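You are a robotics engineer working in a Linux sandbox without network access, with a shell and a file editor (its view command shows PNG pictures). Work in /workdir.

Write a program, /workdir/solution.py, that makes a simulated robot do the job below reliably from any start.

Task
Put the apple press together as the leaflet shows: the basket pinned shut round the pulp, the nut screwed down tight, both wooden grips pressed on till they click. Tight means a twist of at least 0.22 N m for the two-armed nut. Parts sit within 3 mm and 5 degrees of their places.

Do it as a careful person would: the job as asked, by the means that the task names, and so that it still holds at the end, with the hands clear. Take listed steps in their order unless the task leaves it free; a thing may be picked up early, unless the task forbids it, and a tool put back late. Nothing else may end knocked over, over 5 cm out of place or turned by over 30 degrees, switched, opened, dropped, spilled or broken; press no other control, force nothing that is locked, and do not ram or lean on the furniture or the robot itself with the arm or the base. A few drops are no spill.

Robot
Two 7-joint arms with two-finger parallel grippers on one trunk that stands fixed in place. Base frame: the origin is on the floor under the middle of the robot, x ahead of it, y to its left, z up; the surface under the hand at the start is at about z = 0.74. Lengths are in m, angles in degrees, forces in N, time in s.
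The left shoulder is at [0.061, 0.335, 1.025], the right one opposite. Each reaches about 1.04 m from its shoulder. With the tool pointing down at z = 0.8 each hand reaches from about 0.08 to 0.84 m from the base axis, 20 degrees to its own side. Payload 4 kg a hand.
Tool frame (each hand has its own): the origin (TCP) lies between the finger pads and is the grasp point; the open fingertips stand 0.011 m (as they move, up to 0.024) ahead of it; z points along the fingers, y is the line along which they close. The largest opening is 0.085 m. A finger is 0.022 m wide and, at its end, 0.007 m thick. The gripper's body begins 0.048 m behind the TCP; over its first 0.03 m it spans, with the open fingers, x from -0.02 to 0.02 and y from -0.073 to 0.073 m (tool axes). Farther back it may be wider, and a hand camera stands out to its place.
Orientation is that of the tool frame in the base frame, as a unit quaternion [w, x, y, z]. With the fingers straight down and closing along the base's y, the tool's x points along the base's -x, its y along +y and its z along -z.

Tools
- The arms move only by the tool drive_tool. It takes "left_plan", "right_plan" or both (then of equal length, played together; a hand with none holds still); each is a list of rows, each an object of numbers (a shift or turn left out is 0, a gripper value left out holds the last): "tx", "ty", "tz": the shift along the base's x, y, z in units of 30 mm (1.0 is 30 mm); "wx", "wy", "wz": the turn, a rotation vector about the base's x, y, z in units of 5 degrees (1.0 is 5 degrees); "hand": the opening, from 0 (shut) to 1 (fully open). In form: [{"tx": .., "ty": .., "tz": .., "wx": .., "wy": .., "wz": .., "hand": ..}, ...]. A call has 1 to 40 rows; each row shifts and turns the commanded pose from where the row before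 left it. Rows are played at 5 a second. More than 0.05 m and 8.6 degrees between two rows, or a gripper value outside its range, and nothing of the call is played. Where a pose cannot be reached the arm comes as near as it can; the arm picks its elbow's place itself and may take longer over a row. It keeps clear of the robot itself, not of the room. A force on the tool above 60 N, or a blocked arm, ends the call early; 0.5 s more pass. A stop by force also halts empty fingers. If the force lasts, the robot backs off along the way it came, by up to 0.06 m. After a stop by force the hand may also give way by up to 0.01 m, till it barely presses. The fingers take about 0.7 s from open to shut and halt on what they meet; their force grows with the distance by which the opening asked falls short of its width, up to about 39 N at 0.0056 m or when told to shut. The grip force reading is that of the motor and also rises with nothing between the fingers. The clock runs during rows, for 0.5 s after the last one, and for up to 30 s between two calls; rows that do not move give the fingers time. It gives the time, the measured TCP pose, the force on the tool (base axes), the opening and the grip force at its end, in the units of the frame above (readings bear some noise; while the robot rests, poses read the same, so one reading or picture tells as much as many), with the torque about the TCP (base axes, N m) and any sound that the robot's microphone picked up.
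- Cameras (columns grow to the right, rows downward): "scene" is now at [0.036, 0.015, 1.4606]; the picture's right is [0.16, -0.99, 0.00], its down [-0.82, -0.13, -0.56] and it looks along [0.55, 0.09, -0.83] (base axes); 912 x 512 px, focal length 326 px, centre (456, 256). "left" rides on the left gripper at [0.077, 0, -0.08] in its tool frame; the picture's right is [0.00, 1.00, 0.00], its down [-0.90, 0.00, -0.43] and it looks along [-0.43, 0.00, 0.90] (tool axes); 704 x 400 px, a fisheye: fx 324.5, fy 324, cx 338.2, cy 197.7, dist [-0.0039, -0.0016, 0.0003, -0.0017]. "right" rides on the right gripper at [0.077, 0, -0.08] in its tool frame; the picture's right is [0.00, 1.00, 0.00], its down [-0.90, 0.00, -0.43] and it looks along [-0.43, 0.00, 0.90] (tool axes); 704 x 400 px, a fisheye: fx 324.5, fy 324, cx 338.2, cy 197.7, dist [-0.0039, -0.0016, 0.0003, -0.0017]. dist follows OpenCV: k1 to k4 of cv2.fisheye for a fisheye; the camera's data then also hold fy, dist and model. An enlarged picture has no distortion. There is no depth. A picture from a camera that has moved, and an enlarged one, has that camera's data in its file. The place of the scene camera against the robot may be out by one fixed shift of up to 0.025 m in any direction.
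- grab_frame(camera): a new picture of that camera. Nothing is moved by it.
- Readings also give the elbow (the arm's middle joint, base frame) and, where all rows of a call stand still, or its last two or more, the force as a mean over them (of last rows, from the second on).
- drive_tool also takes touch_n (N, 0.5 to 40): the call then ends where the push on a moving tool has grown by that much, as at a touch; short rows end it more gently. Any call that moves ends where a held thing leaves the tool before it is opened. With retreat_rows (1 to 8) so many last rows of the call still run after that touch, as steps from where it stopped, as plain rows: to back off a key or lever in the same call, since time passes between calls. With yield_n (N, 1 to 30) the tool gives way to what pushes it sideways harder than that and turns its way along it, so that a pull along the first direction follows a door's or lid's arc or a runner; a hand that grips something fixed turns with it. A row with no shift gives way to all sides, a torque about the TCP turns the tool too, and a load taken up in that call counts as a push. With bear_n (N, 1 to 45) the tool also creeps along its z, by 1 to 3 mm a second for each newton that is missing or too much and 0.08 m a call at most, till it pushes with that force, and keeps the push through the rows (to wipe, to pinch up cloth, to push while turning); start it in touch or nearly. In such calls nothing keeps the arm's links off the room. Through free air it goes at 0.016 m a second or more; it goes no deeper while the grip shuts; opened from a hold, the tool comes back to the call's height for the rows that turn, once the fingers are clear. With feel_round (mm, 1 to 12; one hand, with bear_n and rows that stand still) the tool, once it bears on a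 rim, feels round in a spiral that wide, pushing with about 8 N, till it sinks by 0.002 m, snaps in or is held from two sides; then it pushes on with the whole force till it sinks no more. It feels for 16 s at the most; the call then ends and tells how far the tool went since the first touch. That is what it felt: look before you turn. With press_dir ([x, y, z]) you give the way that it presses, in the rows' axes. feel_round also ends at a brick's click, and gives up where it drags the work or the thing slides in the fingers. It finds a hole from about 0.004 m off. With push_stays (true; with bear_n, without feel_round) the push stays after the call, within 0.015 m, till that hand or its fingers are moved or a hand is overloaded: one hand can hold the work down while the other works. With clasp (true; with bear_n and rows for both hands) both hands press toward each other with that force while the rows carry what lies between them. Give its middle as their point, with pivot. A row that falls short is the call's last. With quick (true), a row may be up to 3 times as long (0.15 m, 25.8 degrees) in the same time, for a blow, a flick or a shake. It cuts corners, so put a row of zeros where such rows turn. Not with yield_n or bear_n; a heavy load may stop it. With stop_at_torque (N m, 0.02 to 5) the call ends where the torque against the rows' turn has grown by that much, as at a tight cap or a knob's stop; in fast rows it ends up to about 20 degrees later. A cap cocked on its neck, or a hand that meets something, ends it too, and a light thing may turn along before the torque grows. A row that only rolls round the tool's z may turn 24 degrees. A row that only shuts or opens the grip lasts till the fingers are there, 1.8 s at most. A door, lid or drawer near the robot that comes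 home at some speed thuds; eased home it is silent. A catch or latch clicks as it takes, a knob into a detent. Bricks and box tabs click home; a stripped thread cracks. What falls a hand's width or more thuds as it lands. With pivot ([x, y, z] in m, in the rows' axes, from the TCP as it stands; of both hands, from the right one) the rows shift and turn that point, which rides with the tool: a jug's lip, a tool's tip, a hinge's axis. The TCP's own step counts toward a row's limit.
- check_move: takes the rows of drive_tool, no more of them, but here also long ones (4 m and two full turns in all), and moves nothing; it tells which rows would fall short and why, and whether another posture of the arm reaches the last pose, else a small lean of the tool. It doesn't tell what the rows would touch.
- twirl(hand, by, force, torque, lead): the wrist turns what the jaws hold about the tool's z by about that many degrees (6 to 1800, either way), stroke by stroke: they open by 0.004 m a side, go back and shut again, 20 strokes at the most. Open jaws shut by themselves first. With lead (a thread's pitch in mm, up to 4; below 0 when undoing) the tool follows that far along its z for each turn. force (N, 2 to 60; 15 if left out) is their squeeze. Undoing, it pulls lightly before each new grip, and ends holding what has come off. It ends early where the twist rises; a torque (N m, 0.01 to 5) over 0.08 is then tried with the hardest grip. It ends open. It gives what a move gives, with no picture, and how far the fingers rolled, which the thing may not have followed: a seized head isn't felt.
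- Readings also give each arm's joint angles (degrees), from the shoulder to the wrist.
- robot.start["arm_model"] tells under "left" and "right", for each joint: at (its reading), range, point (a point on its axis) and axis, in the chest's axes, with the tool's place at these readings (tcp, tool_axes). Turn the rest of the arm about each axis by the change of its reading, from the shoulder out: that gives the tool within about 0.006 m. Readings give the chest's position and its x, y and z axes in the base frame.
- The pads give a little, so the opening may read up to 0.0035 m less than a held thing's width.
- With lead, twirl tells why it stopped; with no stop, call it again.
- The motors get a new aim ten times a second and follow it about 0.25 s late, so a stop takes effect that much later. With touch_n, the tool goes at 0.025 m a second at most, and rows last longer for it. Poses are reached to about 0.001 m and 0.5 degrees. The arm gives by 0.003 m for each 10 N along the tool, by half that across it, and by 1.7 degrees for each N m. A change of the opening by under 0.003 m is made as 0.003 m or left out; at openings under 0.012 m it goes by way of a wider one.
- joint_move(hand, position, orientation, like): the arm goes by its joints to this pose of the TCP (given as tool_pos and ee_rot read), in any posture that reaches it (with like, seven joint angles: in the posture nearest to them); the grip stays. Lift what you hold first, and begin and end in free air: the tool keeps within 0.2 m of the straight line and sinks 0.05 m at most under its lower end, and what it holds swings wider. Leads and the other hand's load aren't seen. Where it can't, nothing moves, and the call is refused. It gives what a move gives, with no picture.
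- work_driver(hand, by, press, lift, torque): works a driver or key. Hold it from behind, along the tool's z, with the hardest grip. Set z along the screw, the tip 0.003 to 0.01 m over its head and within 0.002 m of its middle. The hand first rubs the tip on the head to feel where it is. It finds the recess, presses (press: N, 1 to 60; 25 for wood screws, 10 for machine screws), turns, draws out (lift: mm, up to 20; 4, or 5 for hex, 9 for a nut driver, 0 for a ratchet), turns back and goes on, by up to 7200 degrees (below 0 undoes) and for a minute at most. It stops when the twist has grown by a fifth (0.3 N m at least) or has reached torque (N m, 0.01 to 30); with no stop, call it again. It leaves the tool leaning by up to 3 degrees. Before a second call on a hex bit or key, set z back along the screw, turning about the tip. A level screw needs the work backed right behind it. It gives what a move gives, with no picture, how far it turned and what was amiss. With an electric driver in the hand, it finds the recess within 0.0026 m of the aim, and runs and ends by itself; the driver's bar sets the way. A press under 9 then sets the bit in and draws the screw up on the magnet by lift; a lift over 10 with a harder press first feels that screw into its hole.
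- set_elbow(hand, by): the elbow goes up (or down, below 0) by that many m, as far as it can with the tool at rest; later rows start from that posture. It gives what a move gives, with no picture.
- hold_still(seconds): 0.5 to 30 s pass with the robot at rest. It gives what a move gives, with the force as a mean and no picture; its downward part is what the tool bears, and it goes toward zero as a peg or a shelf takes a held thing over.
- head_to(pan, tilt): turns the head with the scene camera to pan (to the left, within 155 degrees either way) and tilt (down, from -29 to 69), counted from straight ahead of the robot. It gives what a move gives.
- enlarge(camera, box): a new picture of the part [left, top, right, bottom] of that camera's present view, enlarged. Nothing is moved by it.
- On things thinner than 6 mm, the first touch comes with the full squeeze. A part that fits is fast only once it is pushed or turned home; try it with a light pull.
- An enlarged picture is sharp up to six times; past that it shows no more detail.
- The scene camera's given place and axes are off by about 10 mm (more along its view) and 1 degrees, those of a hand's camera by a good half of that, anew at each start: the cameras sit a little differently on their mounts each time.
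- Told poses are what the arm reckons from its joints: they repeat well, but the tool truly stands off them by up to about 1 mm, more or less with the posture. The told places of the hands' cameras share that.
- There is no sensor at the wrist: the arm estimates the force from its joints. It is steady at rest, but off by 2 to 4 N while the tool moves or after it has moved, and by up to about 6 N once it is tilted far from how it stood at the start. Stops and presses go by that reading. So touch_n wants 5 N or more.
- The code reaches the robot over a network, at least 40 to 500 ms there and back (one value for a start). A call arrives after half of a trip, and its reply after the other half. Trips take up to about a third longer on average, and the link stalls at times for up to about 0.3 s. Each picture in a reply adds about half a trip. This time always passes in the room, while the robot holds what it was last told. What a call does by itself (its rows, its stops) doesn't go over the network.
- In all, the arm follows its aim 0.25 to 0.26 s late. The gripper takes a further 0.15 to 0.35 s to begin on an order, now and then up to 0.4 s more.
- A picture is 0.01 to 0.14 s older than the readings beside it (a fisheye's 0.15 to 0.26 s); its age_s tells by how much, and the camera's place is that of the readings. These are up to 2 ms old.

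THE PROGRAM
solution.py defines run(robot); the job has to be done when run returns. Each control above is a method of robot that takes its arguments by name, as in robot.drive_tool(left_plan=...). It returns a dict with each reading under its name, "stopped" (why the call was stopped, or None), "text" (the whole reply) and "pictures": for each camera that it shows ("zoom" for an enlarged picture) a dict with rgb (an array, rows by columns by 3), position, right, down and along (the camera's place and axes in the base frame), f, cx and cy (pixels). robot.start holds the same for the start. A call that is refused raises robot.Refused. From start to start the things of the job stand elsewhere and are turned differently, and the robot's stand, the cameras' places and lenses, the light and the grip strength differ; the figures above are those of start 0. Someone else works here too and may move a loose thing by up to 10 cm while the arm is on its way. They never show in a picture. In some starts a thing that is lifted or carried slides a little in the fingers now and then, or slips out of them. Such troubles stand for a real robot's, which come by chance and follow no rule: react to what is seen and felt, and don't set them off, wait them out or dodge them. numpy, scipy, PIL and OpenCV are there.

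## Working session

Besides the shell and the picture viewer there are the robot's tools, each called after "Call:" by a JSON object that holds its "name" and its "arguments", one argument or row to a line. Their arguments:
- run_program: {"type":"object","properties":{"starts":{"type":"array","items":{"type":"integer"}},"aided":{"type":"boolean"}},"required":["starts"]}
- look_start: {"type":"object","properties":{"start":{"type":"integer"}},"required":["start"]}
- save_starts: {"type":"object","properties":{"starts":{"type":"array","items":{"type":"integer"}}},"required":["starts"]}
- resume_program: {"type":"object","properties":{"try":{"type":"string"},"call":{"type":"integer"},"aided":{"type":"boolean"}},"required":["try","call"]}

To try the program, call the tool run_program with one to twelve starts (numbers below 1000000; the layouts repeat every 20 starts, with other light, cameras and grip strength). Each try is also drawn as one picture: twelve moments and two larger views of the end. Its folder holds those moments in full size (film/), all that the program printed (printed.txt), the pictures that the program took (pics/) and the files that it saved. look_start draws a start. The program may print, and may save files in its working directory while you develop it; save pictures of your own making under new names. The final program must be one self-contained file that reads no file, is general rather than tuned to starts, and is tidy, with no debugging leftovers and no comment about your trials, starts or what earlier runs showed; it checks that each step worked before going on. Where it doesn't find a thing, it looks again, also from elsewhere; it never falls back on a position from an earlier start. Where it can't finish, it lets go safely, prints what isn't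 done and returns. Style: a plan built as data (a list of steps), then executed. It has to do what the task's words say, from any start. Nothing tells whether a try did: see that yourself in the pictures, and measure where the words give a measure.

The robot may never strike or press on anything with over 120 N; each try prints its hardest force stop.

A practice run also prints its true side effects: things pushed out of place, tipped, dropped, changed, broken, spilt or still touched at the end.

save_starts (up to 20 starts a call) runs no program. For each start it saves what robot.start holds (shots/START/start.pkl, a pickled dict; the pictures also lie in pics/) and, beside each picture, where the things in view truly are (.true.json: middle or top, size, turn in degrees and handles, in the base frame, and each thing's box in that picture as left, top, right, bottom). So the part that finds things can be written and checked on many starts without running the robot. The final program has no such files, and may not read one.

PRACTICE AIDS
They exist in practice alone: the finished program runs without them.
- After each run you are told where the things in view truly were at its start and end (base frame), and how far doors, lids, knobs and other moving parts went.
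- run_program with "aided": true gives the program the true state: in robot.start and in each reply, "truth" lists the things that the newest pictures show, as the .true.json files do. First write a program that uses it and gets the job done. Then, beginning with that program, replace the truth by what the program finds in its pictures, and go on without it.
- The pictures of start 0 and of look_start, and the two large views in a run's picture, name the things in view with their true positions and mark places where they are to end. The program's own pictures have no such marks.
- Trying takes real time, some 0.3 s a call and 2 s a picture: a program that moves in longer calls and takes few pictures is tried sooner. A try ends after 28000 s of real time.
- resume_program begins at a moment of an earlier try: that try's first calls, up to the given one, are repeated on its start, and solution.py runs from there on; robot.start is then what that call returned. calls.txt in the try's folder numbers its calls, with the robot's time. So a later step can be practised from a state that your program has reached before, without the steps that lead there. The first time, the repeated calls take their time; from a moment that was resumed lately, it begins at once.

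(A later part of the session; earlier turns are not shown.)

```bash
cd /workdir/dev; cat p2_vision.py
```

```text
# --------------------------------------------------------------------------------------- vision

# Middle and spread of log(red / green), log(blue / green) and log(brightness), in a picture
# that is balanced so that the table reads TABLE_RGB.
TABLE_RGB = np.array([120, 150, 120])
COLOURS = {
    "table": ((-0.21, -0.21, -0.2), (0.035, 0.06, 0.6)),
    "wood": ((0.24, -0.5, -0.6), (0.1, 0.12, 0.6)),
    "brown": ((0.28, -0.31, -0.9), (0.12, 0.09, 0.35)),
    "red": ((0.88, -0.18, -1.0), (0.27, 0.12, 0.6)),
    "black": ((-0.06, -0.14, -1.8), (0.09, 0.1, 0.45)),
    "steel": ((-0.05, -0.15, -0.2), (0.04, 0.07, 0.5)),
    "brass": ((0.17, -1.15, -0.6), (0.16, 0.23, 0.6)),
    "paper": ((-0.04, -0.13, 0.25), (0.05, 0.07, 0.3)),
}


def table_colour(rgb, expected=None):
    """The colour of the table in a picture: of its green pixels, or of those with the expected hue."""
    pixels = rgb[::4, ::4].reshape(-1, 3).astype(float)
    pixels = pixels[pixels.min(1) > 50]
    if expected is None:
        return np.median(pixels[pixels.argmax(1) == 1], 0)
    alike = pixels[np.ptp(np.log(pixels / expected), axis=1) < 0.06]
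    return expected * np.median(alike / expected) if len(alike) > rgb.size / 500 else expected


def sample(image, pixels):
    flat = pixels.reshape(-1, pixels.shape[-2], 2).astype(np.float32)
    values = cv2.remap(image, flat, None, cv2.INTER_LINEAR, borderMode=cv2.BORDER_REPLICATE)
    return values.reshape(pixels.shape[:-1] + image.shape[2:])


class View:
    """An enlarged picture with its camera. mount corrects the camera's told pose; fingers is (shape, pose)."""

    def __init__(self, picture, mount, table, fingers):
        self.lens, self.mount, self.fingers = picture, mount, fingers
        self.told = np.eye(4)
        self.told[:3] = np.column_stack([picture[key] for key in ("right", "down", "along", "position")])
        self.rgb = cv2.GaussianBlur((picture["rgb"] * TABLE_RGB / table + 6).astype(np.float32), (0, 0), 0.9)
        red, green, blue = np.moveaxis(self.rgb, 2, 0)
        self.features = np.log(np.stack([red / green, blue / green, (red + green + blue) / 408], 2))
        self.maps = {}

    @property
    def eye(self):
        return (self.told @ self.mount)[:3, 3]

    def project(self, points, change=np.eye(4)):
        lens, seen = self.lens, carry(inverse(self.told @ self.mount @ change), points)
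        return seen[..., :2] / np.maximum(seen[..., 2:], MM) * lens["f"] + (lens["cx"], lens["cy"])

    def shows(self, points):
        pixels = self.project(points)
        return ((pixels > 3) & (pixels < np.array(self.rgb.shape[1::-1]) - 4)).all(-1)

    def likeness(self, colour):
        """How well each pixel agrees with a colour, from 0 to 1."""
        if colour not in self.maps:
            middle, spread = np.array(COLOURS[colour], np.float32)
            self.maps[colour] = 1 / (1 + ((((self.features - middle) / spread) ** 2).sum(2) / 7) ** 3)
        return self.maps[colour]


@dataclass
class Edges:
    """Points on the visible edges of a shape; rim marks those on its outline."""
    points: np.ndarray
    outward: np.ndarray
    colours: np.ndarray
    rim: np.ndarray


def some(items, most):
    """About so many of the items, spread evenly but in step with no pattern among them."""
    return items[np.arange(len(items)) * 0.618034 % 1 * len(items) < most]


def visible_edges(view, shape, frame, most, blockers=()):
    eye = carry(inverse(frame), view.eye)
    rays = unit(eye - shape.points)
    left, right = (rays * shape.left).sum(1), (rays * shape.right).sum(1)
    rim = left * right < 0
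    crease = (np.minimum(left, right) > 0.1) & ((shape.left * shape.right).sum(1) < 0.8)
    across = np.cross(shape.tangents, rays)
    chosen = np.flatnonzero((rim | crease) & (np.linalg.norm(across, axis=1) > 0.25))
    chosen = chosen[view.shows(carry(frame, shape.points[chosen]))] if blockers else chosen
    chosen = some(chosen, most)
    for other, place in [(shape, frame), *blockers]:
        there = inverse(place) @ frame
        chosen = chosen[~other.hides(carry(there, eye), carry(there, shape.points[chosen]))]
    across = unit(across[chosen])
    across *= np.sign((across * (shape.left + shape.right)[chosen]).sum(1) + 1e-9)[:, None]
    return Edges(shape.points[chosen], across, shape.edge_colours[chosen], rim[chosen])


def contrast(view, shape, frame, shifts, margin):
    """For each shift of a shape: how well each of its colours ends, and the table begins, along its outline."""
    edges = visible_edges(view, shape, frame, 300)
    eye = carry(inverse(frame), view.eye)
    inside, outside = (edges.points + side * margin * edges.outward for side in (-1, 1))
    outline = edges.rim & shape.hides(eye, 2 * inside - eye) & ~shape.hides(eye, 2 * outside - eye)
    # Upright steel mirrors the table, so it only counts where there is nothing else.
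    colours = set(edges.colours[outline]) - {"steel"} or set(edges.colours[outline])
    scores, weights = [np.zeros(len(shifts))], [1e-6]
    for colour in sorted(colours):
        group = np.flatnonzero(outline & (edges.colours == colour))
        weights.append(np.sqrt(len(group)))
        group = some(group, 32)
        inner, outer = (view.project(carry(frame, side[group]) + shifts[:, None]) for side in (inside, outside))
        own, other = view.likeness(colour), (1 - view.likeness(colour) + view.likeness("table")) / 2
        scores.append(np.log((sample(own, inner) * sample(other, outer)).mean(1) + 0.02))
    return np.exp(np.average(scores, 0, weights)) * bool(colours)


def grid(reach=0, step=1):
    """Level shifts on a square lattice that reaches so far each way."""
    ticks = step * np.arange(-round(reach / step), round(reach / step) + 1)
    return np.stack(np.meshgrid(ticks, ticks, 0), -1).reshape(-1, 3)


def search(view, shape, frames, shifts, margin):
    """The best places of a shape among all frames and shifts, as (score, pose), best first."""
    found = []
    for frame in frames:
        scores = contrast(view, shape, frame, shifts, margin)
        for _ in range(3):
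            best = scores.argmax()
            found.append((scores[best], pose(shifts[best]) @ frame))
            scores[np.linalg.norm(shifts - shifts[best], axis=1) < shape.radius] = -1
    distinct = []
    for score, frame in sorted(found, key=lambda item: -item[0]):
        middle = carry(frame, shape.middle)
        if all(np.linalg.norm(middle - carry(other, shape.middle)) > 0.6 * shape.radius for _, other in distinct):
            distinct.append((score, frame))
    return distinct


def match_edges(view, frame, edges, reach):
    """Looks across each edge for the picture's own. Gives pixels, normals, pixels a metre and strengths."""
    points = carry(frame, edges.points)
    pixels = view.project(points)
    normals = (view.project(carry(frame, edges.points + MM * edges.outward)) - pixels) / MM
    scales = np.linalg.norm(normals, axis=1)
    normals = unit(normals)
    width = max(reach * np.median(scales), 1.5)
    steps = np.arange(-int(2 * width) - 8, int(2 * width) + 9) / 2
    line = pixels[:, None] + normals[:, None] * steps[:, None]
    rgb = sample(view.rgb, line)
    slope = np.linalg.norm(np.roll(rgb, -2, 1) - np.roll(rgb, 2, 1), axis=2)
    slope[:, :2] = slope[:, -2:] = 0
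    strength = slope / (0.05 * rgb.mean(2) + 4)
    peak = (slope >= np.roll(slope, 1, 1)) & (slope >= np.roll(slope, -1, 1)) & (abs(steps) <= width)
    score = peak * strength ** 2 / (strength ** 2 + 1)
    for colour in np.unique(edges.colours):
        group = edges.colours == colour
        own = sample(view.likeness(colour) - 0.5 * view.likeness("table"), line[group])
        score[group] *= 0.6 + 0.25 * np.roll(own, 6, 1) - 0.15 * np.roll(own, -6, 1) * edges.rim[group, None]
    rows, best = np.arange(len(points)), (score * np.exp(-(steps / width) ** 2)).argmax(1).clip(1, len(steps) - 2)
    before, at, after = (slope[rows, best + i] for i in (-1, 0, 1))
    offsets = steps[best] + np.clip((before - after) / np.minimum(before - 2 * at + after, -1e-6), -1, 1) / 4
    return pixels + normals * offsets[:, None], normals, scales, score[rows, best] * view.shows(points)


@dataclass
class Fit:
    """A pose, the share of the shape's edges that the pictures bear out, and the camera's correction."""
    frame: np.ndarray
    quality: float
    change: np.ndarray


def refine(views, shape, start, spread, axes=np.eye(4), blockers=(), reach=4 * MM, mount_spread=(0,) * 6):
    """Fits a shape's edges to pictures. spread: how far it may shift (mm) and turn about the given axes."""
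    centre = axes.copy()
    centre[:3, 3] = carry(start, shape.middle)
    spreads = np.array([*spread, *mount_spread]) * np.tile([MM, MM, MM, 1, 1, 1], 2)
    free = np.eye(12)[spreads > 0] * spreads

    def unpack(values):
        v = values @ free
        return centre @ pose(v[:3], v[3:6]) @ inverse(centre) @ start, pose(v[6:9], v[9:])

    def misses(values):
        frame, change = unpack(values)
        return np.concatenate([((view.project(carry(frame, edges.points), change) - pixels) * normals).sum(1) / scales
                               for view, edges, (pixels, normals, scales, _) in matches])

    values = np.zeros(len(free))
    for width in np.repeat(np.geomspace(reach, 0.8 * MM, 5), 2):
        frame, change = unpack(values)
        matches = []
        for view in views:
            moved = copy(view)
            moved.mount = view.mount @ change
            edges = visible_edges(moved, shape, frame, 700, [view.fingers, *blockers])
            if len(edges.points) < 8:
                return Fit(start, 0, np.eye(4))
            matches.append((view, edges, match_edges(moved, frame, edges, width)))
        scales, strengths = (np.concatenate([match[2][i] for match in matches]) for i in (2, 3))
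        noise = np.maximum(width / 3, 0.6 / scales)
        slopes = np.array([misses(values + 1e-3 * step) - misses(values) for step in np.eye(len(free))]).T * 1e3
        for _ in range(3):
            miss = misses(values)
            weights = strengths / (noise ** 2 + miss ** 2) * 60 * len(views) / len(miss)
            values -= np.linalg.solve(slopes.T * weights @ slopes + np.eye(len(free)), slopes.T * weights @ miss + values)
    agreed = np.minimum(strengths / 0.4, 1) * (abs(misses(values)) < 0.4 * MM + 0.7 / scales)
    frame, change = unpack(values)
    return Fit(frame, agreed.mean(), change)


def locate_pan(views, around, reach):
    """The pan's pose, to a few mm, from pictures whose cameras may disagree by as much."""
    places = [search(view, PAN, [around], grid(reach, 3 * MM), 6 * MM)[0][1][:3, 3] for view in views]
    spout = max(range(0, 360, 3), key=lambda yaw: sum(
        contrast(view, SPOUT, pose(place, yaw * Z), grid(), 5 * MM)[0] for view, place in zip(views, places)))
    return pose(np.mean(places, 0), spout * Z)
```

```bash
cd /workdir/dev; cat p3_motion.py; cat dbg.py
```

```text
# ---------------------------------------------------------------------------------------- hands

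SHOULDERS = {"left": np.array([0.061, 0.335, 1.025]), "right": np.array([0.061, -0.335, 1.025])}
UPPER_ARM, FOREARM, WRIST_TO_TCP = 0.4208, 0.3143, 0.3095
CAMERA = pose((0.077, 0, -0.08)) @ pose(turn=-25.5 * Y) @ pose(turn=90 * Z)
WIDEST = 0.085
MIDLINE = 0.08  # each hand keeps to its own side of this y where it can


class Trouble(Exception):
    """Something went wrong; another attempt may mend it."""


def pointing(yaw, pitch=0):
    """The tool pointing down with its camera toward yaw + 180; pitch leans its body away from the camera."""
    return pose(turn=yaw * Z) @ pose(turn=(180 + pitch) * Y)


def backed(tool, by):
    return tool @ pose(-by * Z)


def camera_over(point, height, yaw, pitch):
    """The tool's pose that has its camera straight over a point, at a height."""
    tool = pointing(yaw, pitch)
    return pose(np.array([point[0], point[1], height]) - (tool @ CAMERA)[:3, 3]) @ tool


def lean_and_yaw(tool):
    lean = swing(-Z, tool[:3, 2])
    return lean, bearing(-(pose(turn=-lean) @ tool)[:3, 0])


def drive_row(start, end):
    shift = (end[:3, 3] - start[:3, 3]) / 0.03
    turn = Rotation.from_matrix(end[:3, :3] @ start[:3, :3].T).as_rotvec(degrees=True) / 5
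    return dict(zip(("tx", "ty", "tz", "wx", "wy", "wz"), map(float, (*shift, *turn))))


class Hand:
    """One arm with its gripper and camera. readings is shared by both hands and holds the newest reply.

    load is the part in the fingers, hold its pose in the tool frame; snaps counts the snaps heard.
    """

    def __init__(self, robot, side, readings):
        self.robot, self.side, self.readings = robot, side, readings
        self.shoulder = SHOULDERS[side]
        self.mount = np.eye(4)
        self.table = table_colour(readings["pictures"][side]["rgb"])
        self.load = self.hold = None
        self.snaps = 0

    @property
    def tool(self):
        w, x, y, z = self.readings[f"{self.side}_ee_rot"]
        return pose(self.readings[f"{self.side}_tool_pos"], Rotation.from_quat([x, y, z, w]).as_rotvec(degrees=True))

    @property
    def opening(self):
        return self.readings[f"{self.side}_grip_width"]

    @property
    def body(self):
        """Points all over the hand and its load, in the tool frame."""
        points = hand_shape(round(self.opening / MM)).cloud
        return np.concatenate([points, carry(self.hold, self.load.shape.cloud)]) if self.load else points

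    def easy_yaw(self, point):
        """The tool's yaw over a point that leaves the last joint in the middle of its range."""
        return bearing(point[:2] - self.shoulder[:2]) + 180

    def wrist(self, tool):
        """Roughly how far the last joint stands from the middle of its range at a pose."""
        return wrap(lean_and_yaw(tool)[1] - self.easy_yaw(tool[:3, 3]))

    def strain(self, tool):
        """How hard a pose is on the arm; over 2 it is too near the end of its reach or of a joint's range."""
        wrist = backed(tool, WRIST_TO_TCP)[:3, 3]
        stretch, along = np.linalg.norm(wrist - self.shoulder), unit(wrist - self.shoulder)
        across = max((MIDLINE - wrist[1]) * np.sign(self.shoulder[1]), 0)
        cosine = np.clip((FOREARM ** 2 + stretch ** 2 - UPPER_ARM ** 2) / (2 * FOREARM * stretch), -1, 1)
        forearm = cosine * along - np.sqrt(1 - cosine ** 2) * unit(Z - along * along[2])
        bend, roll = angle_between(forearm, tool[:3, 2]), self.wrist(tool)
        return (((stretch - 0.495) / 0.21) ** 8 + ((bend - 62) / 45) ** 8 + (roll / 130) ** 8
                + (roll / 300) ** 2 + (across / 0.22) ** 2)

    def call(self, control, **arguments):
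        """Calls a control of the robot, and notices when the load is lost."""
        try:
            reply = getattr(self.robot, control)(**arguments)
        except self.robot.Refused as refusal:
            raise Trouble(f"{control} was refused: {refusal}") from refusal
        self.readings.update(reply)
        self.snaps += any("heard" in line and "snap" in line for line in reply["text"].splitlines())
        if part := self.load:
            part.frame = self.tool @ self.hold
            if self.opening < 3 * MM or "left the tool" in reply["text"]:
                self.load, part.known = None, False
                raise Trouble(f"the {part.name} slipped out of the fingers")
        return reply

    def drive(self, rows, **options):
        return self.call("drive_tool", **{f"{self.side}_plan": rows}, **options)

    def path(self, start, goal, step):
        """Poses along a straight line, turning the way round that the wrist's range allows."""
        (lean, yaw), (last_lean, last_yaw) = lean_and_yaw(start), lean_and_yaw(goal)
        shift, turn = goal[:3, 3] - start[:3, 3], wrap(last_yaw - yaw)
        if abs(turn) > 20:
            joint = self.readings[f"{self.side}_joint angles"][6] * (1 if self.side == "right" else -1)
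            rough = self.wrist(goal) - joint
            turn = rough + wrap(turn - rough)
        count = int(max(np.linalg.norm(shift) / step, (abs(turn) + np.linalg.norm(last_lean - lean)) / 8)) + 1
        return [pose(start[:3, 3] + k * shift, lean + k * (last_lean - lean)) @ pointing(yaw + k * turn)
                for k in np.linspace(0, 1, count + 1)]

    def follow(self, goals, step, **options):
        """Goes straight from goal to goal and settles. Tells whether it got through without a stop."""
        poses = [self.tool]
        for goal in goals:
            poses += self.path(poses[-1], goal, step)[1:]
        rows = [drive_row(*pair) for pair in pairwise(poses + poses[-1:] * 2)]
        return not any(self.drive(rows[i:i + 40], **options)["stopped"] for i in range(0, len(rows), 40))

    def move(self, *goals, step=0.02):
        if not self.follow(goals, step):
            raise Trouble(f"the {self.side} arm was stopped on its way")

    def feel(self, goal, step=3 * MM, force=6):
        """Goes slowly toward a pose until it touches something. Gives the distance that is left."""
        self.follow([goal], step, touch_n=force)
        return np.linalg.norm(goal[:3, 3] - self.tool[:3, 3])

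    def roll(self, by, **options):
        """Turns about the vertical. Tells whether it got through without a stop."""
        count = int(abs(by) / 6) + 1
        return not self.drive([{"wz": float(by / count / 5)}] * count + [{"wz": 0.0}], **options)["stopped"]

    def twist(self):
        """The torque on the resting tool about the vertical, in N m."""
        return self.call("hold_still", seconds=0.5)[f"{self.side}_moment"][2]

    def spread(self, opening):
        self.load = None
        self.drive([{"hand": float(min(opening / WIDEST, 1))}])

    def look(self, point, half):
        """An enlarged picture that shows a point and so much room round it."""
        seen = carry(inverse(self.tool @ CAMERA), point)
        middle = (338, 198) + 324 * unit(seen[:2]) * np.radians(angle_between(seen, Z))
        size = np.clip(324 * np.arctan(half / np.linalg.norm(seen)), 45, 200)
        middle = np.clip(middle, size, np.array([704, 400]) - size)
        reply = self.call("enlarge", camera=self.side, box=[int(edge) for edge in (*middle - size, *middle + size)])
        picture = reply["pictures"]["zoom"]
        fingers = hand_shape(round(self.opening / MM), False), self.tool
        return View(picture, self.mount, table_colour(picture["rgb"], self.table), fingers)


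class Room:
    """The free room over the table between some things, given as (shape, pose)."""

    def __init__(self, things):
        self.tree = cKDTree(np.concatenate([carry(frame, shape.cloud) for shape, frame in things] + [-Z[None]]))
        self.crowdings = {}

    def gaps(self, points, most):
        return np.minimum(self.tree.query(points, distance_upper_bound=most)[0], most)

    def clear(self, tool, body, margin):
        """The lowest pose, from this one up, at which a body keeps a margin from everything."""
        while True:
            points = carry(tool, body)
            if min(self.gaps(points, margin).min(), points[:, 2].min() - TABLE) >= margin:
                return tool
            tool = raised(tool, 0.007)

    def crowding(self, tool, width, opening):
        """How cramped a hand is that opens from a width: 0 with room to spare, infinite where it would touch."""
        key = (*tool[:3].round(3).flat, width, opening)
        if key not in self.crowdings:
            self.crowdings[key] = np.inf
            corners = hand_shape(round(width / MM)).corners
            if min(carry(tool, corners)[:, 2] - 0.06 * (fingertip(width) - corners[:, 2])) > TABLE:
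                cloud = hand_shape(round(opening / MM)).cloud
                gaps = self.gaps(carry(tool, cloud[cloud[:, 2] < fingertip(opening) - 6 * MM]), 0.015)
                if gaps.min() > 3 * MM:
                    self.crowdings[key] = 300 * ((0.015 - gaps) ** 2).sum()
        return self.crowdings[key]


# ===== development wrapper =====
import pickle as _pk, time as _tm, traceback as _tb, os as _os
np.set_printoptions(precision=2, suppress=True, linewidth=220)
_ST = {"t": 0.0, "truth": None, "n": 0, "rec": [], "log": "log.txt", "pics": 0}
def note(*a):
    with open(_ST["log"], "a") as f: __import__("builtins").print("%6.1f" % _ST["t"], *a, file=f)
def _truth_frame(t):
    n=t['name']; c=np.array([*t['centre'][:2],t['foot_top_z'][0]]); y=t['yaw']
    if 'pan' in n: return 'PAN',pose(c+.0131*toward(y+90),Z*(y-90))
    if 'half' in n: return ('BLACK_HALF' if 'black' in n else 'RED_HALF'),pose(c-.028*toward(y+90),Z*(y+90))
    for k,s in (('holder','HOLDER'),('brass','PIN'),('disc','DISC'),('spacer','SPACER'),('washer','WASHER'),('nut','NUT'),('grip','GRIP'),('leaflet','LEAFLET')):
        if k in n: return s,pose(c,Z*(y+90*(s=='LEAFLET')))
    return None,None
def _watch(r):
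    seen = _ST.setdefault("seen", [])
    for t in r["truth"]:
        c = np.array(t["centre"]); same = [u for u in seen if u["name"] == t["name"]]
        near = min(same, key=lambda u: np.linalg.norm(c - u["centre"]), default=None)
        if near and np.linalg.norm(c - near["centre"]) < .004 and abs(near["tilt"] - t["tilt"]) < 4: continue
        held = any(h + "_tool_pos" in r and r[h + "_grasp_force"] > 8 and np.linalg.norm(c - r[h + "_tool_pos"]) < .075 for h in ("left", "right"))
        if held or "left_tool_pos" not in r: continue
        if _ST["n"] > 40: note("      TRUTH", t["name"], np.round(c * 1000), "tilt", t["tilt"], "yaw", t["yaw"], "foot", t["foot_top_z"][0])
        seen.append(t)
class _Spy:
    def __init__(s, robot): s._r = robot; s.start = robot.start; s.Refused = getattr(robot, "Refused", RuntimeError)
    def __getattr__(s, name):
        def f(**k):
            r = getattr(s._r, name)(**k); _ST["n"] += 1; _ST["t"] = r.get("time_s", _ST["t"])
            if r.get("truth"): _ST["truth"] = r["truth"]; _watch(r)
            q = dict(r); q["pictures"] = {c: {**p, "rgb": cv2.imencode(".png", p["rgb"], [cv2.IMWRITE_PNG_COMPRESSION, 1])[1]} for c, p in (r.get("pictures") or {}).items()}
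            _ST["rec"].append((name, k, q))
            h = k.get("hand") or k.get("camera") or ("left" if "left_plan" in k else "right")
            extra = [l[:150] for l in r["text"].split("\n") if l and not l.startswith(("left_", "right_", "chest", "head", "time_s", "left joints", "right joints"))]
            if name == "enlarge": return r
            if h + "_tool_pos" not in r: note("#%d" % _ST["n"], name, extra); return r
            w, x, y, z = r[h + "_ee_rot"]; T = pose(r[h + "_tool_pos"], Rotation.from_quat([x, y, z, w]).as_rotvec(degrees=True)); l, yw = lean_and_yaw(T)
            o = {a: b for a, b in k.items() if not a.endswith("_plan") and a != "hand"}
            note("    #%d" % _ST["n"], name[:5], h[0], np.round(T[:3, 3] * 1000, 1), "yaw %.1f lean %.1f" % (yw, np.linalg.norm(l)), "F", r[h + "_ft_force"], "w", r[h + "_grip_width"], "j7", r[h + "_joint angles"][6], o or "", extra or "")
            return r
        return f
_refine = refine
def refine(views, shape, start, *a, **k):
    t0 = _tm.time(); fit = _refine(views, shape, start, *a, **k)
    nm = [n for n, s in globals().items() if s is shape and n.isupper()]; nm = nm[0] if nm else "?"; out = ""
    c = [(t, _truth_frame(t)[1]) for t in _ST["truth"] or [] if _truth_frame(t)[0] == nm]
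    if c:
        t, T = min(c, key=lambda x: np.linalg.norm(x[1][:3, 3] - fit.frame[:3, 3]))
        out = "| true-err %s yaw %.1f truetilt %s" % (np.round((fit.frame[:3, 3] - T[:3, 3]) * 1000, 1), wrap(bearing(fit.frame[:3, 0]) - bearing(T[:3, 0])), t["tilt"])
    note("  fit #%d" % _ST["n"], nm, "q %.2f" % fit.quality, np.round(fit.frame[:3, 3] * 1000, 1), "yaw %.1f tilt %.1f" % (bearing(fit.frame[:3, 0]), tilt(fit.frame)), "d", np.round((fit.frame[:3, 3] - start[:3, 3]) * 1000, 1), out)
    if "hook" in _ST: _ST["hook"](views, shape, start, fit, a, k)
    return fit
_print = __import__("builtins").print
def print(*a):
    _print(*a)
    if _ST.get("live"): note("SAY", *a)
def _wrap(cls, name, show):
    f = getattr(cls, name)
    def g(s, *a, **k):
        t0 = _tm.process_time(); r = f(s, *a, **k); note("  >", name, *show(s, a, k, r), "cpu %.1f" % (_tm.process_time() - t0)); return r
    setattr(cls, name, g)
def _acc(s, a, k, r):
    view, part, fit = a
    n = [len(visible_edges(view, part.shape, fit.frame, 300, b).points) for b in ([view.fingers, *s.scenery(part)], ())]
    return part.name, r, "q %.2f" % fit.quality, "score %.2f" % contrast(view, part.shape, fit.frame, grid(), .7 * part.kind.margin * MM)[0], "share %.2f" % (n[0] / max(n[1], 1)), "tilt %.0f" % tilt(fit.frame)
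_wrap(Bench, "accept", _acc)
_wrap(Bench, "sits", lambda s, a, k, r: (a[0].name, r, (inverse(s.seat_pose(a[1])) @ a[0].frame)[:3, 3] * 1000, "tilt %.1f" % tilt(a[0].frame)))
_wrap(Bench, "see_load", lambda s, a, k, r: (r, inverse(s.hand.hold)[:3, 3] * 1000))
_wrap(Bench, "plan", lambda s, a, k, r: (a[0].name, r and (r[0].side, "pitch %.0f" % (180 - tilt(r[1].tool)), "wrist %.0f" % r[0].wrist(a[0].frame @ r[1].tool), "strain %.2f" % r[0].strain(a[0].frame @ r[1].tool))))
_wrap(Hand, "twist", lambda s, a, k, r: (r,))
_attempt = attempt
def attempt(bench, action, *a):
    def f(bench, *a):
        note("STEP", action.__name__, a[:1], bench.setbacks); return action(bench, *a)
    return _attempt(bench, f, *a)
_run = run
def run(robot):
    _ST["live"] = True
    try: _run(_Spy(robot))
    except Exception: note(_tb.format_exc()); _print(_tb.format_exc())
    finally:
        if "hook" not in _ST: _pk.dump((dict(robot.start), _ST["rec"]), open("rec.pkl", "wb"))
```

```bash
cd /workdir/dev; sed -n 1,400p p4_job.py
```

```text
# ---------------------------------------------------------------------------------------- parts

ROUND = range(0, 360, 15)


def resting(shape, turn=(0, 0, 0), yaws=ROUND, lift=0):
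    """Poses of a turned shape on the table, with its middle over the origin."""
    frame = pose(turn=turn) @ pose(-shape.middle)
    height = TABLE + lift * MM - carry(frame, shape.corners)[:, 2].min()
    return [pose(height * Z, yaw * Z) @ frame for yaw in yaws]


@dataclass
class Grasp:
    """The tool's pose in a part's frame, the part's width between the fingers, and how little it is liked."""
    tool: np.ndarray
    width: float
    cost: float


def pinches(width, *styles, yaws=ROUND, place=np.eye(4), cost=0):
    """Grasps of a width (mm) about the z axis of place.

    A style is (pitch, how far the fingertips reach past that axis, their height), in degrees and mm.
    """
    return [Grasp(backed(place @ at(0, 0, 0, yaw) @ at(-past * np.sign(pitch), 0, height) @ pointing(0, pitch),
                         fingertip(width * MM)), width * MM, cost + abs(pitch) / 100 + 0.5 * (pitch < 0))
            for pitch, past, height in styles for yaw in yaws]


def both_ways(*styles):
    return [(side * pitch, past, height) for pitch, past, height in styles for side in (1, -1)]


@dataclass
class Kind:
    """What parts of one sort have in common.

    margin: half the width of its slimmest telling feature, in mm. proof: the quality of fit that tells it from
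    other things. rests: its upright poses on the table; falls: lists of those it may take after a fall.
    grasps serve to put it on the press, aids only to set it straight. turns: yaws that serve as well on the press.
    """
    shape: Shape
    margin: float
    proof: float
    rests: list
    falls: list = ()
    grasps: list = ()
    aids: list = ()
    turns: list = (0,)


def half_kind(shape):
    staves = [at(0, 0, 0, angle) @ at(60.2, 0, 0) for angle in (0, -40, 40, -60, 60, -80, 80)]
    return Kind(shape, 4, 0.65, resting(shape, yaws=range(0, 360, 6)),
                [resting(shape, side * 90 * Y, range(0, 360, 6)) for side in (1, -1)],
                pinches(9, *both_ways((25, 4, 68)), yaws=(-90, 90), place=staves[0]),
                [grasp for stave in staves
                 for grasp in pinches(9, (0, 0, 68), *both_ways((45, 4, 70)), yaws=(-90, 90), place=stave, cost=1)])


def ring_kind(shape, margin, width, tips):
    return Kind(shape, margin, 0.72, resting(shape, yaws=[0]), [resting(shape, 90 * Y)],
                pinches(width, (0, 0, tips)), pinches(width, *both_ways((25, 4, 6), (45, 8, 9), (90, 10, 5))), ROUND)


HOLDER_KIND = Kind(HOLDER, 4, 0.75, resting(HOLDER, yaws=range(0, 90, 10)))
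PIN_KIND = Kind(PIN, 2.5, 0.72, [], [resting(PIN, 90 * Y)],
                pinches(15, (0, 0, 35)) + pinches(15, *both_ways((30, -3, 40.5), (45, -1.3, 38.2), (60, 1, 36.5)), cost=1),
                pinches(15, *both_ways((90, 6.5, 43))), ROUND)
SPACER_KIND = ring_kind(SPACER, 3, 50, 1.5)
GRIP_KIND = Kind(GRIP, 3, 0.62, resting(GRIP, yaws=[0]), [resting(GRIP, 90 * Y), resting(GRIP, 180 * Y, [0])],
                 pinches(24, (0, 0, 12), (25, 3, 16))
                 + pinches(24, *both_ways((30, 0.5, 25.5), (45, 2.2, 23.2), (60, 4.5, 21.5)), cost=1),
                 pinches(24, *both_ways((90, 10.5, 28), (135, 2.2, 31.8))), ROUND)
KINDS = {
    "pan": Kind(PAN, 6, 0.5, resting(PAN, yaws=[0], lift=24)),
    "leaflet": Kind(LEAFLET, 10, 0.4, resting(LEAFLET, yaws=range(-40, 41, 4))),
    "black-eyed half": half_kind(BLACK_HALF),
    "red-eyed half": half_kind(RED_HALF),
    "disc": Kind(DISC, 5, 0.7, resting(DISC, yaws=[0]), [], pinches(40, (25, 3, 19)),
                 pinches(40, (0, 0, 19), *both_ways((40, 5, 22))), ROUND),
    "first holder": HOLDER_KIND, "second holder": HOLDER_KIND,
    "first pin": PIN_KIND, "second pin": PIN_KIND,
    "nut": Kind(NUT, 3, 0.58, resting(NUT, yaws=range(0, 180, 6)), [resting(NUT, 90 * X, range(0, 360, 6))],
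                pinches(31, (0, 0, 4), yaws=(0, 180)),
                pinches(31, *both_ways((25, 4, 7)), yaws=(0, 180))
                + [grasp for end in (-53, 53)
                   for grasp in pinches(8, *both_ways((45, 0, 28), (90, 6, 32)), yaws=(-90, 90), place=at(end, 0, 0), cost=1)], ROUND),
    "first spacer": SPACER_KIND, "second spacer": SPACER_KIND,
    "washer": ring_kind(WASHER, 2.5, 38, 1),
    "first grip": GRIP_KIND, "second grip": GRIP_KIND,
}
LOOKALIKES = {BLACK_HALF: RED_HALF, RED_HALF: BLACK_HALF}


@dataclass(eq=False)
class Part:
    """frame is where it was last seen, known tells whether that still holds, fitted whether it is on the press."""
    name: str
    kind: Kind
    frame: np.ndarray = None
    known: bool = False
    fitted: bool = False

    @property
    def shape(self):
        return self.kind.shape

    @property
    def middle(self):
        return carry(self.frame, self.shape.middle)


@dataclass
class Seat:
    """Where a part belongs, in the frame of a base part, and how much higher it may come to rest."""
    base: str
    place: np.ndarray
    slack: float = 4 * MM


# ---------------------------------------------------------------------------------------- bench

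OVERLOOKS = np.array([(0.5, 0.1), (0.5, 0.4), (0.48, -0.18), (0.66, 0.1), (0.35, 0.25), (0.35, -0.05),
                      (0.62, -0.32), (0.62, 0.5), (0.36, 0.52), (0.38, -0.38)])
PARKED = {"left": pose((0.33, 0.6, 1.1)) @ pointing(210), "right": pose((0.33, -0.48, 1.1)) @ pointing(160)}
NUDGES = [(0, 0), (0, 0), (1.2, 0), (-1.2, 0), (0, 1.2), (0, -1.2), (1.8, 1.8), (-1.8, -1.8), (1.8, -1.8), (-1.8, 1.8)]
TAKING, LEAVING = 0.02, 0.012  # how much wider than a part the fingers open


def leeway(frame):
    """How far a fit may shift (mm) and turn a part from a pose at which it rests."""
    return (10, 10, 0.3, 0, 0, 10) if tilt(frame) < 1 and frame[2, 3] < TABLE + 5 * MM else (6, 6, 1.5, 4, 4, 10)


def best_fit(fits):
    return max(fits, key=lambda fit: fit.quality)


class Bench:
    """The robot's two hands, of which one works at a time, and what it knows of the things on the table."""

    def __init__(self, robot):
        readings = dict(robot.start)
        self.hands = {side: Hand(robot, side, readings) for side in SHOULDERS}
        self.hand = None
        self.parts = {name: Part(name, kind) for name, kind in KINDS.items()}
        self.pan = self.parts["pan"]
        self.setbacks = 0
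        self.chance = np.random.default_rng(0)

    def scenery(self, left_out=None):
        return [(part.shape, part.frame) for part in self.parts.values() if part.known and part is not left_out]

    def whim(self):
        """A small random cost that makes a choice come out differently after a setback."""
        return min(self.setbacks, 3) * 0.3 * self.chance.random()

    # Moving about

    def travel(self, goal, hovering=False):
        """Goes to a pose through free air, or with hovering to the lowest free pose over it.

        A load stays low over the table and rises only just before the press.
        """
        hand = self.hand
        room, body, start = Room(self.scenery(hand.load)), hand.body, hand.tool
        margin, step = (0.018, 0.02) if hand.load else (0.03, 0.035)
        goal = room.clear(goal, body, margin) if hovering else goal
        low, high = sorted((start[2, 3], goal[2, 3]))
        poses = hand.path(start, goal, step)
        floors = [low if hand.load and apart(tool, self.pan.frame) > 0.17 else high for tool in poses]
        heights = np.array([start[2, 3], *(room.clear(levelled(tool, floor), body, margin)[2, 3]
                                           for tool, floor in zip(poses, floors)), goal[2, 3]])
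        heights = np.minimum(np.maximum.accumulate(heights), np.maximum.accumulate(heights[::-1])[::-1])
        hand.move(*(levelled(tool, heights[i:i + 3].max()) for i, tool in enumerate(poses)), goal, step=step)

    def park(self):
        if self.hand:
            self.travel(PARKED[self.hand.side])

    def use(self, hand):
        """Gives the work to a hand, with the other one out of its way."""
        if hand is not self.hand:
            self.hand = next(other for other in self.hands.values() if other is not hand)
            self.park()
            self.hand = hand
        return hand

    def nearer_hand(self, point):
        return self.hands["left" if point[1] > MIDLINE else "right"]

    def overlook(self, spot):
        """A wide picture of the table from over a spot."""
        hand = self.use(self.nearer_hand(spot))
        self.travel(camera_over(spot, 1.18, hand.easy_yaw(spot), 14))
        return hand.look(np.append(spot, TABLE), 0.3)

    # Finding things

    def look_at(self, part, frame):
        return self.hand.look(carry(frame, part.shape.middle), 1.2 * part.shape.radius + 0.012)

    def fit(self, view, part, start, spread, **options):
        return refine([view], part.shape, start, spread, blockers=self.scenery(part), **options)

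    def is_taken(self, part, frame):
        """Whether a part at this pose would lie in or under another thing that is known."""
        points = carry(frame, part.shape.cloud)
        for shape, place in self.scenery(part):
            other = carry(place, shape.cloud)
            tree = cKDTree(other[other[:, 2] > points[:, 2].min() + 4 * MM, :2])
            if np.mean(tree.query(points[:, :2])[0] < 5 * MM) > 0.4:
                return True
        return False

    def accept(self, view, part, fit):
        """Takes a fit for the part's pose if the picture shows enough of it, and nothing else explains it."""
        def outline(shape):
            return contrast(view, shape, fit.frame, grid(), 0.7 * part.kind.margin * MM)[0]

        in_view, in_all = (len(visible_edges(view, part.shape, fit.frame, 300, blockers).points)
                           for blockers in ([view.fingers, *self.scenery(part)], ()))
        least = outline(LOOKALIKES[part.shape]) if part.shape in LOOKALIKES else 0.15
        part.known = fit.quality > part.kind.proof and in_view > 0.4 * in_all and outline(part.shape) > least
        part.frame = fit.frame if part.known else part.frame
        return part.known

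    def recognise(self, part, frame, postures):
        """Looks closely whether the part is at about this pose, or there in another posture."""
        view, margin = self.look_at(part, frame), part.kind.margin * MM
        there = pose(carry(frame, part.shape.middle) * (1, 1, 0))
        starts = [search(view, part.shape, [there @ rest for rest in rests], grid(0.012, margin / 2), margin)[0][1]
                  for rests in postures]
        return self.accept(view, part, best_fit(self.fit(view, part, start, leeway(start)) for start in (frame, *starts)))

    def spot(self, view, part, around, fallen):
        """Searches a wide picture round a point of the table, and looks closely at the likeliest places."""
        if part.shape is PIN:
            for shape, holder in self.scenery():
                free = all(apart(frame, holder) > 0.01 for other, frame in self.scenery() if other is PIN)
                if shape is HOLDER and free and view.shows(holder[:3, 3]) and self.recognise(part, holder @ at(0, 0, 4), []):
                    return
        postures = [rests for rests in (part.kind.rests, *part.kind.falls * fallen) if rests]
        frames = [pose((*around, 0)) @ rest for rests in postures for rest in rests]
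        margin = part.kind.margin * MM
        found = search(view, part.shape, frames, grid(0.2, 1.3 * margin), margin)
        for frame in [frame for score, frame in found[:8] if score > 0.22 and not self.is_taken(part, frame)][:4]:
            if self.recognise(part, frame, postures):
                return

    def find(self, parts, spots, fallen=False):
        """Looks down on one spot of the table after another until all these parts are known."""
        for spot in spots:
            if all(part.known for part in parts):
                return
            view = self.overlook(spot)
            for part in parts:
                if not part.known:
                    self.spot(view, part, spot, fallen)

    def find_again(self, part):
        """Searches for a part that has moved or fallen, in widening circles from where it was."""
        last = self.pan.middle[:2] if part.frame is None else np.clip(part.middle[:2], (0.32, -0.42), (0.68, 0.55))
        spots = [last, *sorted(OVERLOOKS, key=lambda spot: np.linalg.norm(spot - last))]
        holders = [other for other in self.parts.values()
                   if other.shape is HOLDER and other.known and np.linalg.norm(other.middle[:2] - last) < 0.02]
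        for holder in holders:
            holder.known = False
        self.find([*holders, part], spots[:2], fallen=True)
        self.find([part], spots[2:], fallen=True)
        if not part.known:
            raise Trouble(f"the {part.name} is nowhere to be seen")

    def move_pan(self, frame):
        change = frame @ inverse(self.pan.frame)
        for part in self.parts.values():
            if part.fitted or part is self.pan:
                part.frame = change @ part.frame

    def see_press(self):
        """Looks at the press from where the hand is, and brings its pose up to date."""
        pan, last = self.pan, self.pan.frame
        for _ in range(2):
            view = self.hand.look(carry(pan.frame, 0.08 * Z), 0.13)
            fit = self.fit(view, pan, pan.frame, (4, 4, 0, 0, 0, 2))
            if fit.quality > pan.kind.proof:
                self.move_pan(fit.frame)
                return view
            self.move_pan(locate_pan([self.hand.look(last[:3, 3], 0.25)], last, 0.12))
        self.move_pan(last)
        raise Trouble("the pan isn't where it was")

    def view_press(self):
        """Brings the camera over the press, turning the hand no more than is needed, and looks."""
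        hand = self.hand
        yaw = lean_and_yaw(hand.tool)[1]
        tools = {turn: camera_over(self.pan.frame[:3, 3], 1.11, yaw + turn, 20) for turn in range(-180, 180, 15)}
        self.travel(tools[min(tools, key=lambda turn: hand.strain(tools[turn]) + abs(turn) / 200 + self.whim())])
        return self.see_press()

    def see_upright(self, view, part, frame, lifts=(0,)):
        """Fits a part that stands on the press at about this pose, however it is turned, or so much higher."""
        turned = [frame @ at(0, 0, 0, yaw) for yaw in part.kind.turns]
        starts = [search(view, part.shape, turned, grid(), part.kind.margin * MM)[0][1]]
        starts += [raised(frame, lift * MM) for lift in lifts]
        return best_fit(self.fit(view, part, start, (3, 3, 2, 2, 2, 8)) for start in starts)

    def seat_pose(self, seat):
        return self.parts[seat.base].frame @ seat.place

    def sits(self, part, seat):
        """Looks whether a part sits on its seat; if it does, it counts as a part of the press from then on."""
        view, place = self.view_press(), self.seat_pose(seat)
        yaw = bearing((inverse(place) @ part.frame)[:3, 0]) if len(part.kind.turns) > 1 else 0
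        place = place @ at(0, 0, 0, yaw)
        fit = self.see_upright(view, part, place, lifts=(0, 8, 16))
        part.known = fit.quality > 0.55
        if not part.known:
            return False
        error = inverse(place) @ fit.frame
        part.fitted = apart(place, fit.frame) < 4 * MM and error[2, 3] < seat.slack + 2 * MM and tilt(error) < 5
        part.frame = fit.frame
        return part.fitted

    # Handling things

    def cost(self, hand, room, frame, grasp, wider):
        """How hard it is to have a hand at a grasp of a part at this pose; infinite where it can't be done."""
        tool = frame @ grasp.tool
        strain = hand.strain(raised(tool, 0.05))
        return strain + room.crowding(tool, grasp.width, grasp.width + wider) if strain < 2 else np.inf

    def plan(self, part, grasps, goals):
        """The best hand and grasp to take a part to one of some goals, given as (pose, cost); None if there is none."""
        room, best, least = Room(self.scenery(part)), None, np.inf
        for hand in self.hands.values():
            for grasp in grasps:
                slant = abs((part.frame @ grasp.tool)[2, 1])
                cost = grasp.cost + 5 * slant + self.whim() + self.cost(hand, room, part.frame, grasp, TAKING)
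                if cost < least:
                    cost += min(extra + self.cost(hand, room, goal, grasp, LEAVING) for goal, extra in goals)
                    best, least = ((hand, grasp), cost) if cost < least else (best, least)
        return best

    def best_goal(self, goals):
        """Of some goals for the load, given as (pose, cost), the one that suits the hand best."""
        hand = self.hand
        room, grasp = Room(self.scenery(hand.load)), Grasp(inverse(hand.hold), round(hand.opening, 3), 0)
        return min(goals, key=lambda goal: (goal[1] + self.cost(hand, room, goal[0], grasp, LEAVING),
                                            hand.strain(goal[0] @ grasp.tool) - 5 * (goal[0] @ grasp.tool)[2, 3]))[0]

    def seat_goals(self, part, seat):
        return [(self.seat_pose(seat) @ at(0, 0, 0, yaw), 0) for yaw in part.kind.turns]

    def table_goals(self, part):
        """Poses for a part on a free spot of the table; it is best upright, or else with its top toward the robot."""
        others = cKDTree(np.concatenate([carry(frame, shape.cloud)[:, :2] for shape, frame in self.scenery(part)]))
        spots = np.array([(x, y) for x in np.arange(0.52, 0.63, 0.02) for y in np.arange(-0.3, 0.5, 0.02)])
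        merits = np.minimum(others.query(spots)[0] - part.shape.radius, 0.07)
        spot = spots[np.argmax(merits - 0.1 * np.linalg.norm(spots - part.middle[:2], axis=1))]
        rests = [rest @ at(0, 0, 0, yaw) for rest in part.kind.rests or [at(0, 0, TABLE / MM)] for yaw in part.kind.turns]
        return [(pose((*spot, 0)) @ rest, angle_between(rest[:3, 2], 2 * Z - X) / 20)
                for rest in rests + sum(part.kind.falls, [])]

    def fetch(self, part, seat):
        """Takes a part up in a way that serves at its seat. One that lies badly for this is first set straight."""
        for _ in range(3):
            if not part.known:
                self.find_again(part)
            if choice := self.plan(part, part.kind.grasps, self.seat_goals(part, seat)):
                return self.pick(part, *choice)
            choice = self.plan(part, [*part.kind.grasps, *part.kind.aids], self.table_goals(part))
            if not choice:
                break
            self.pick(part, *choice)
            self.set_down()
        part.known = False
        raise Trouble(f"the fingers can't get at the {part.name}")

    def pick(self, part, hand, grasp):
        self.use(hand).spread(grasp.width + TAKING)
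        expected = part.frame
        self.travel(backed(expected @ grasp.tool, 0.07))
        view = self.look_at(part, expected)
        if not self.accept(view, part, self.fit(view, part, expected, leeway(expected))):
            raise Trouble(f"the {part.name} isn't where it was")
        goal = part.frame @ grasp.tool
        hand.move(backed(goal, 0.05))
        if hand.feel(goal, 5 * MM) < 3 * MM:
            hand.spread(0)
            if abs(hand.opening - grasp.width) < 4 * MM:
                hand.load, hand.hold = part, inverse(hand.tool) @ part.frame
                if self.see_load():
                    return hand.move(raised(hand.tool, 0.015), step=0.005)
            hand.spread(grasp.width + TAKING)
        part.known = False
```

```bash
cd /workdir/dev; sed -n 400,800p p4_job.py
```

```text
        part.known = False
        hand.move(backed(hand.tool, 0.07))
        raise Trouble(f"the fingers missed the {part.name}")

    def see_load(self):
        """Measures how the part lies in the fingers, where it may have slid. Tells whether it was seen there."""
        hand, part = self.hand, self.hand.load
        view = hand.look(part.middle, 1.15 * part.shape.radius + 0.005)
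        fit = self.fit(view, part, part.frame, (1.5, 0.5, 3, 1, 2, 1.5), axes=hand.tool, reach=3 * MM)
        if fit.quality < 0.8:
            slid = [self.fit(view, part, raised(part.frame, drop * MM), (3, 1, 3, 2, 6, 2), axes=hand.tool)
                    for drop in (4, 0, -4, -8, -12)]
            fit = best_fit([fit, *(other for other in slid if other.quality > fit.quality + 0.05)])
        if fit.quality > 0.5:
            part.frame, hand.hold = fit.frame, inverse(hand.tool) @ fit.frame
        return fit.quality > 0.5

    def see_work(self, base):
        """Measures the load and the part that it goes on from one viewpoint, so that the camera's errors cancel."""
        view = self.see_press()
        if base is not self.pan:
            fit = self.fit(view, base, base.frame, (2, 2, 1, 0, 0, 2))
            base.frame = fit.frame if fit.quality > 0.5 else base.frame
        if not self.see_load():
            raise Trouble(f"the {self.hand.load.name} has shifted in the fingers")

    def lower(self, seat):
        """Brings the load over its seat and feels it down; where it lands high, it is tried again a little aside."""
        hand, part, base = self.hand, self.hand.load, self.parts[seat.base]
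        place = inverse(base.frame) @ self.best_goal(self.seat_goals(part, seat))
        self.travel(base.frame @ place @ inverse(hand.hold), hovering=True)
        for count, (x, y) in enumerate(NUDGES):
            self.see_work(base)
            goal = base.frame @ at(x, y, 0) @ place @ inverse(hand.hold)
            hand.move(levelled(goal, hand.tool[2, 3]))
            hand.feel(raised(goal, -4 * MM), force=min(6 + count, 10))
            self.see_load()
            error = inverse(base.frame @ place) @ part.frame
            if error[2, 3] < seat.slack and np.linalg.norm(error[:2, 3]) < 4 * MM:
                return
            hand.move(raised(hand.tool, 8 * MM))
        raise Trouble(f"the {part.name} doesn't go down onto its seat")

    def let_go(self):
        self.hand.spread(self.hand.opening + LEAVING)
        self.hand.move(backed(self.hand.tool, 0.04))

    def set_down(self):
        """Puts the load, if there is one, on a free spot of the table."""
        hand = self.hand
        if hand and (part := hand.load):
            goal = self.best_goal(self.table_goals(part)) @ inverse(hand.hold)
            self.travel(goal, hovering=True)
            hand.feel(raised(goal, -4 * MM))
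            self.let_go()
            part.known = False


# ---------------------------------------------------------------------------------------- steps

def find_pan(bench):
    pan = bench.pan
    for spot in OVERLOOKS:
        view = bench.overlook(spot)
        score, frame = search(view, PAN, [pose((*spot, TABLE))], grid(0.2, 8 * MM), 6 * MM)[0]
        if score > 0.4:
            pan.frame, pan.known = locate_pan([view], frame, 0.015), True
            return
    raise Trouble("the pan is nowhere to be seen")


def calibrate(bench, side):
    """Learns how a hand's camera sits on its mount, from views of the pan from several sides."""
    if bench.setbacks:
        find_pan(bench)
    hand, pan, views = bench.use(bench.hands[side]), bench.pan, []
    for turn, pitch, aside in ((-100, 0, 0.06), (-40, 25, 0), (40, 25, 0), (100, 0, 0.06)):
        yaw = hand.easy_yaw(pan.frame[:3, 3]) + turn + 30 * bench.whim()
        bench.travel(camera_over(pan.frame[:3, 3] - aside * toward(yaw), 1.07, yaw, pitch))
        views.append(hand.look(carry(pan.frame, 0.08 * Z), 0.14))
    start = locate_pan(views, pan.frame, 0.03)
    fit = best_fit(refine(views, PAN, start, (10, 10, 0.3, 0, 0, 3), reach=reach * MM, mount_spread=(6, 6, 12, 1, 1, 1))
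                   for reach in (6, 12))
    if fit.quality < 0.62:
        raise Trouble(f"the pictures of the {side} camera don't agree on the pan")
    pan.frame, hand.mount = levelled(fit.frame, TABLE), hand.mount @ fit.change


def find_parts(bench):
    """Finds what stands on the table. A part that is missed here is searched for again when its turn comes."""
    bench.find([bench.parts["leaflet"]], np.roll(OVERLOOKS, -3, 0)[:4])
    bench.find([part for part in bench.parts.values() if part.name != "leaflet"], np.roll(OVERLOOKS, -1, 0))


def set_on(bench, name, seat):
    """Puts a part on its seat. One that was lost right over it may have dropped into place."""
    part = bench.parts[name]
    lost_there = not part.known and part.frame is not None and apart(part.frame, bench.seat_pose(seat)) < 0.03
    if lost_there and bench.sits(part, seat):
        return
    bench.fetch(part, seat)
    bench.lower(seat)
    bench.let_go()
    part.known = False
    if not bench.sits(part, seat):
        raise Trouble(f"the {name} doesn't sit on its seat")


def is_tight(hand):
    """Creeps on against the nut's arms and tells whether the steady torque rises well over the least that is tight."""
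    hand.roll(3)
    free, firm = hand.twist(), 0
    for _ in range(20):
        hand.roll(-1.5)
        firm = firm + 1 if hand.twist() - free > 0.27 else 0
        if firm == 3:
            return True
    return False


def screw_down(bench, height):
    """Pushes the nut round by its arms, half a turn at a stroke, with the open fingers on both sides of its hub."""
    nut, play, opening = bench.parts["nut"], 48, 0.042
    stirs = pinches(opening / MM, (0, 0, 5), yaws=(0, 180))
    hand = bench.use(min(bench.hands.values(), key=lambda hand: min(hand.strain(nut.frame @ stir.tool) for stir in stirs)))
    hand.spread(opening)
    view, tight = bench.view_press(), False
    for _ in range(24):
        fit = bench.see_upright(view, nut, nut.frame)
        if fit.quality < 0.5:
            raise Trouble("the nut can't be made out")
        place = inverse(bench.pan.frame) @ fit.frame
        nut.frame = bench.pan.frame @ at(0, 0, max(place[2, 3] / MM, height), bearing(place[:3, 0]))
        if tight:
            if place[2, 3] / MM > height + 5:
                raise Trouble("the nut jams before it is down")
            nut.frame = bench.pan.frame @ at(0, 0, height, bearing(place[:3, 0]))
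            return
        start = max((nut.frame @ stir.tool for stir in stirs), key=lambda tool: wrap(hand.wrist(tool) + 50))
        hand.move(levelled(start, hand.tool[2, 3]), raised(start, 0.02))
        if hand.feel(start, 4 * MM) > 3 * MM:
            hand.move(raised(start, 0.04))
            raise Trouble("the fingers don't get in beside the nut's arms")
        if not hand.roll(-np.clip(hand.wrist(start) + 110, play + 10, play + 180), stop_at_torque=0.24):
            tight = is_tight(hand)
        turned = lean_and_yaw(hand.tool)[1] - lean_and_yaw(start)[1] + play
        nut.frame = nut.frame @ at(0, 0, -1, turned)
        hand.roll(8)
        hand.move(raised(hand.tool, 0.03))
        view = bench.view_press() if tight else bench.see_press()
    raise Trouble("the nut doesn't get tight")


def press_home(bench, name, seat):
    """Presses on a grip with the shut fingertips until it snaps onto its stud."""
    grip, room = bench.parts[name], Room(bench.scenery(bench.parts[name]))
    options = [(hand, push) for hand in bench.hands.values() for push in pinches(0, (0, 0, 42))]
    hand, push = min(options, key=lambda option: bench.cost(option[0], room, bench.seat_pose(seat), option[1], 0))
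    bench.use(hand).spread(0)
    if not bench.sits(grip, seat):
        raise Trouble(f"the {name} isn't on its stud")
    goal, snaps = bench.seat_pose(seat) @ push.tool, hand.snaps
    bench.travel(raised(goal, seat.slack + 0.008))
    for force in (18, 24, 30):
        hand.feel(raised(goal, -0.012), 1.5 * MM, force)
        hand.move(raised(hand.tool, 0.015))
        if hand.snaps > snaps:
            return
    raise Trouble(f"the {name} doesn't click")


STUDS = [Seat("nut", at(end, 0, 20), slack=12 * MM) for end in (53, -53)]
PLAN = [
    ("find the pan", find_pan, ()),
    ("calibrate the right camera", calibrate, ("right",)),
    ("calibrate the left camera", calibrate, ("left",)),
    ("find the parts", find_parts, ()),
    ("set the black-eyed half at the back", set_on, ("black-eyed half", Seat("pan", at(-1, 0, 30, 180)))),
    ("set the red-eyed half at the spout", set_on, ("red-eyed half", Seat("pan", at(1, 0, 30)))),
    ("pin one side of the basket", set_on, ("first pin", Seat("pan", at(0.5, 80, 71)))),
    ("pin the other side of the basket", set_on, ("second pin", Seat("pan", at(0.5, -80, 71)))),
    ("lay the disc on the pulp", set_on, ("disc", Seat("pan", at(0, 0, 90)))),
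    ("put on the first spacer", set_on, ("first spacer", Seat("pan", at(0, 0, 122)))),
    ("put on the second spacer", set_on, ("second spacer", Seat("pan", at(0, 0, 137)))),
    ("put on the washer", set_on, ("washer", Seat("pan", at(0, 0, 152)))),
    ("set the nut on the thread", set_on, ("nut", Seat("pan", at(0, 0, 172)))),
    ("screw the nut down tight", screw_down, (160,)),
    ("set the first grip on its stud", set_on, ("first grip", STUDS[0])),
    ("press the first grip home", press_home, ("first grip", STUDS[0])),
    ("set the second grip on its stud", set_on, ("second grip", STUDS[1])),
    ("press the second grip home", press_home, ("second grip", STUDS[1])),
]


def attempt(bench, action, *arguments):
    """Tries an action a few times, each time with empty hands. Tells whether it succeeded."""
    for bench.setbacks in range(6):
        try:
            bench.set_down()
            action(bench, *arguments)
            return True
        except Trouble as trouble:
            print(f"Setback: {trouble}.")
    return False


def run(robot):
    bench, steps = Bench(robot), list(PLAN)
    while steps and attempt(bench, steps[0][1], *steps[0][2]):
        steps.pop(0)
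    attempt(bench, Bench.park)
    print("Not done: " + "; ".join(title for title, _, _ in steps) + "." if steps else "The press is put together.")
```

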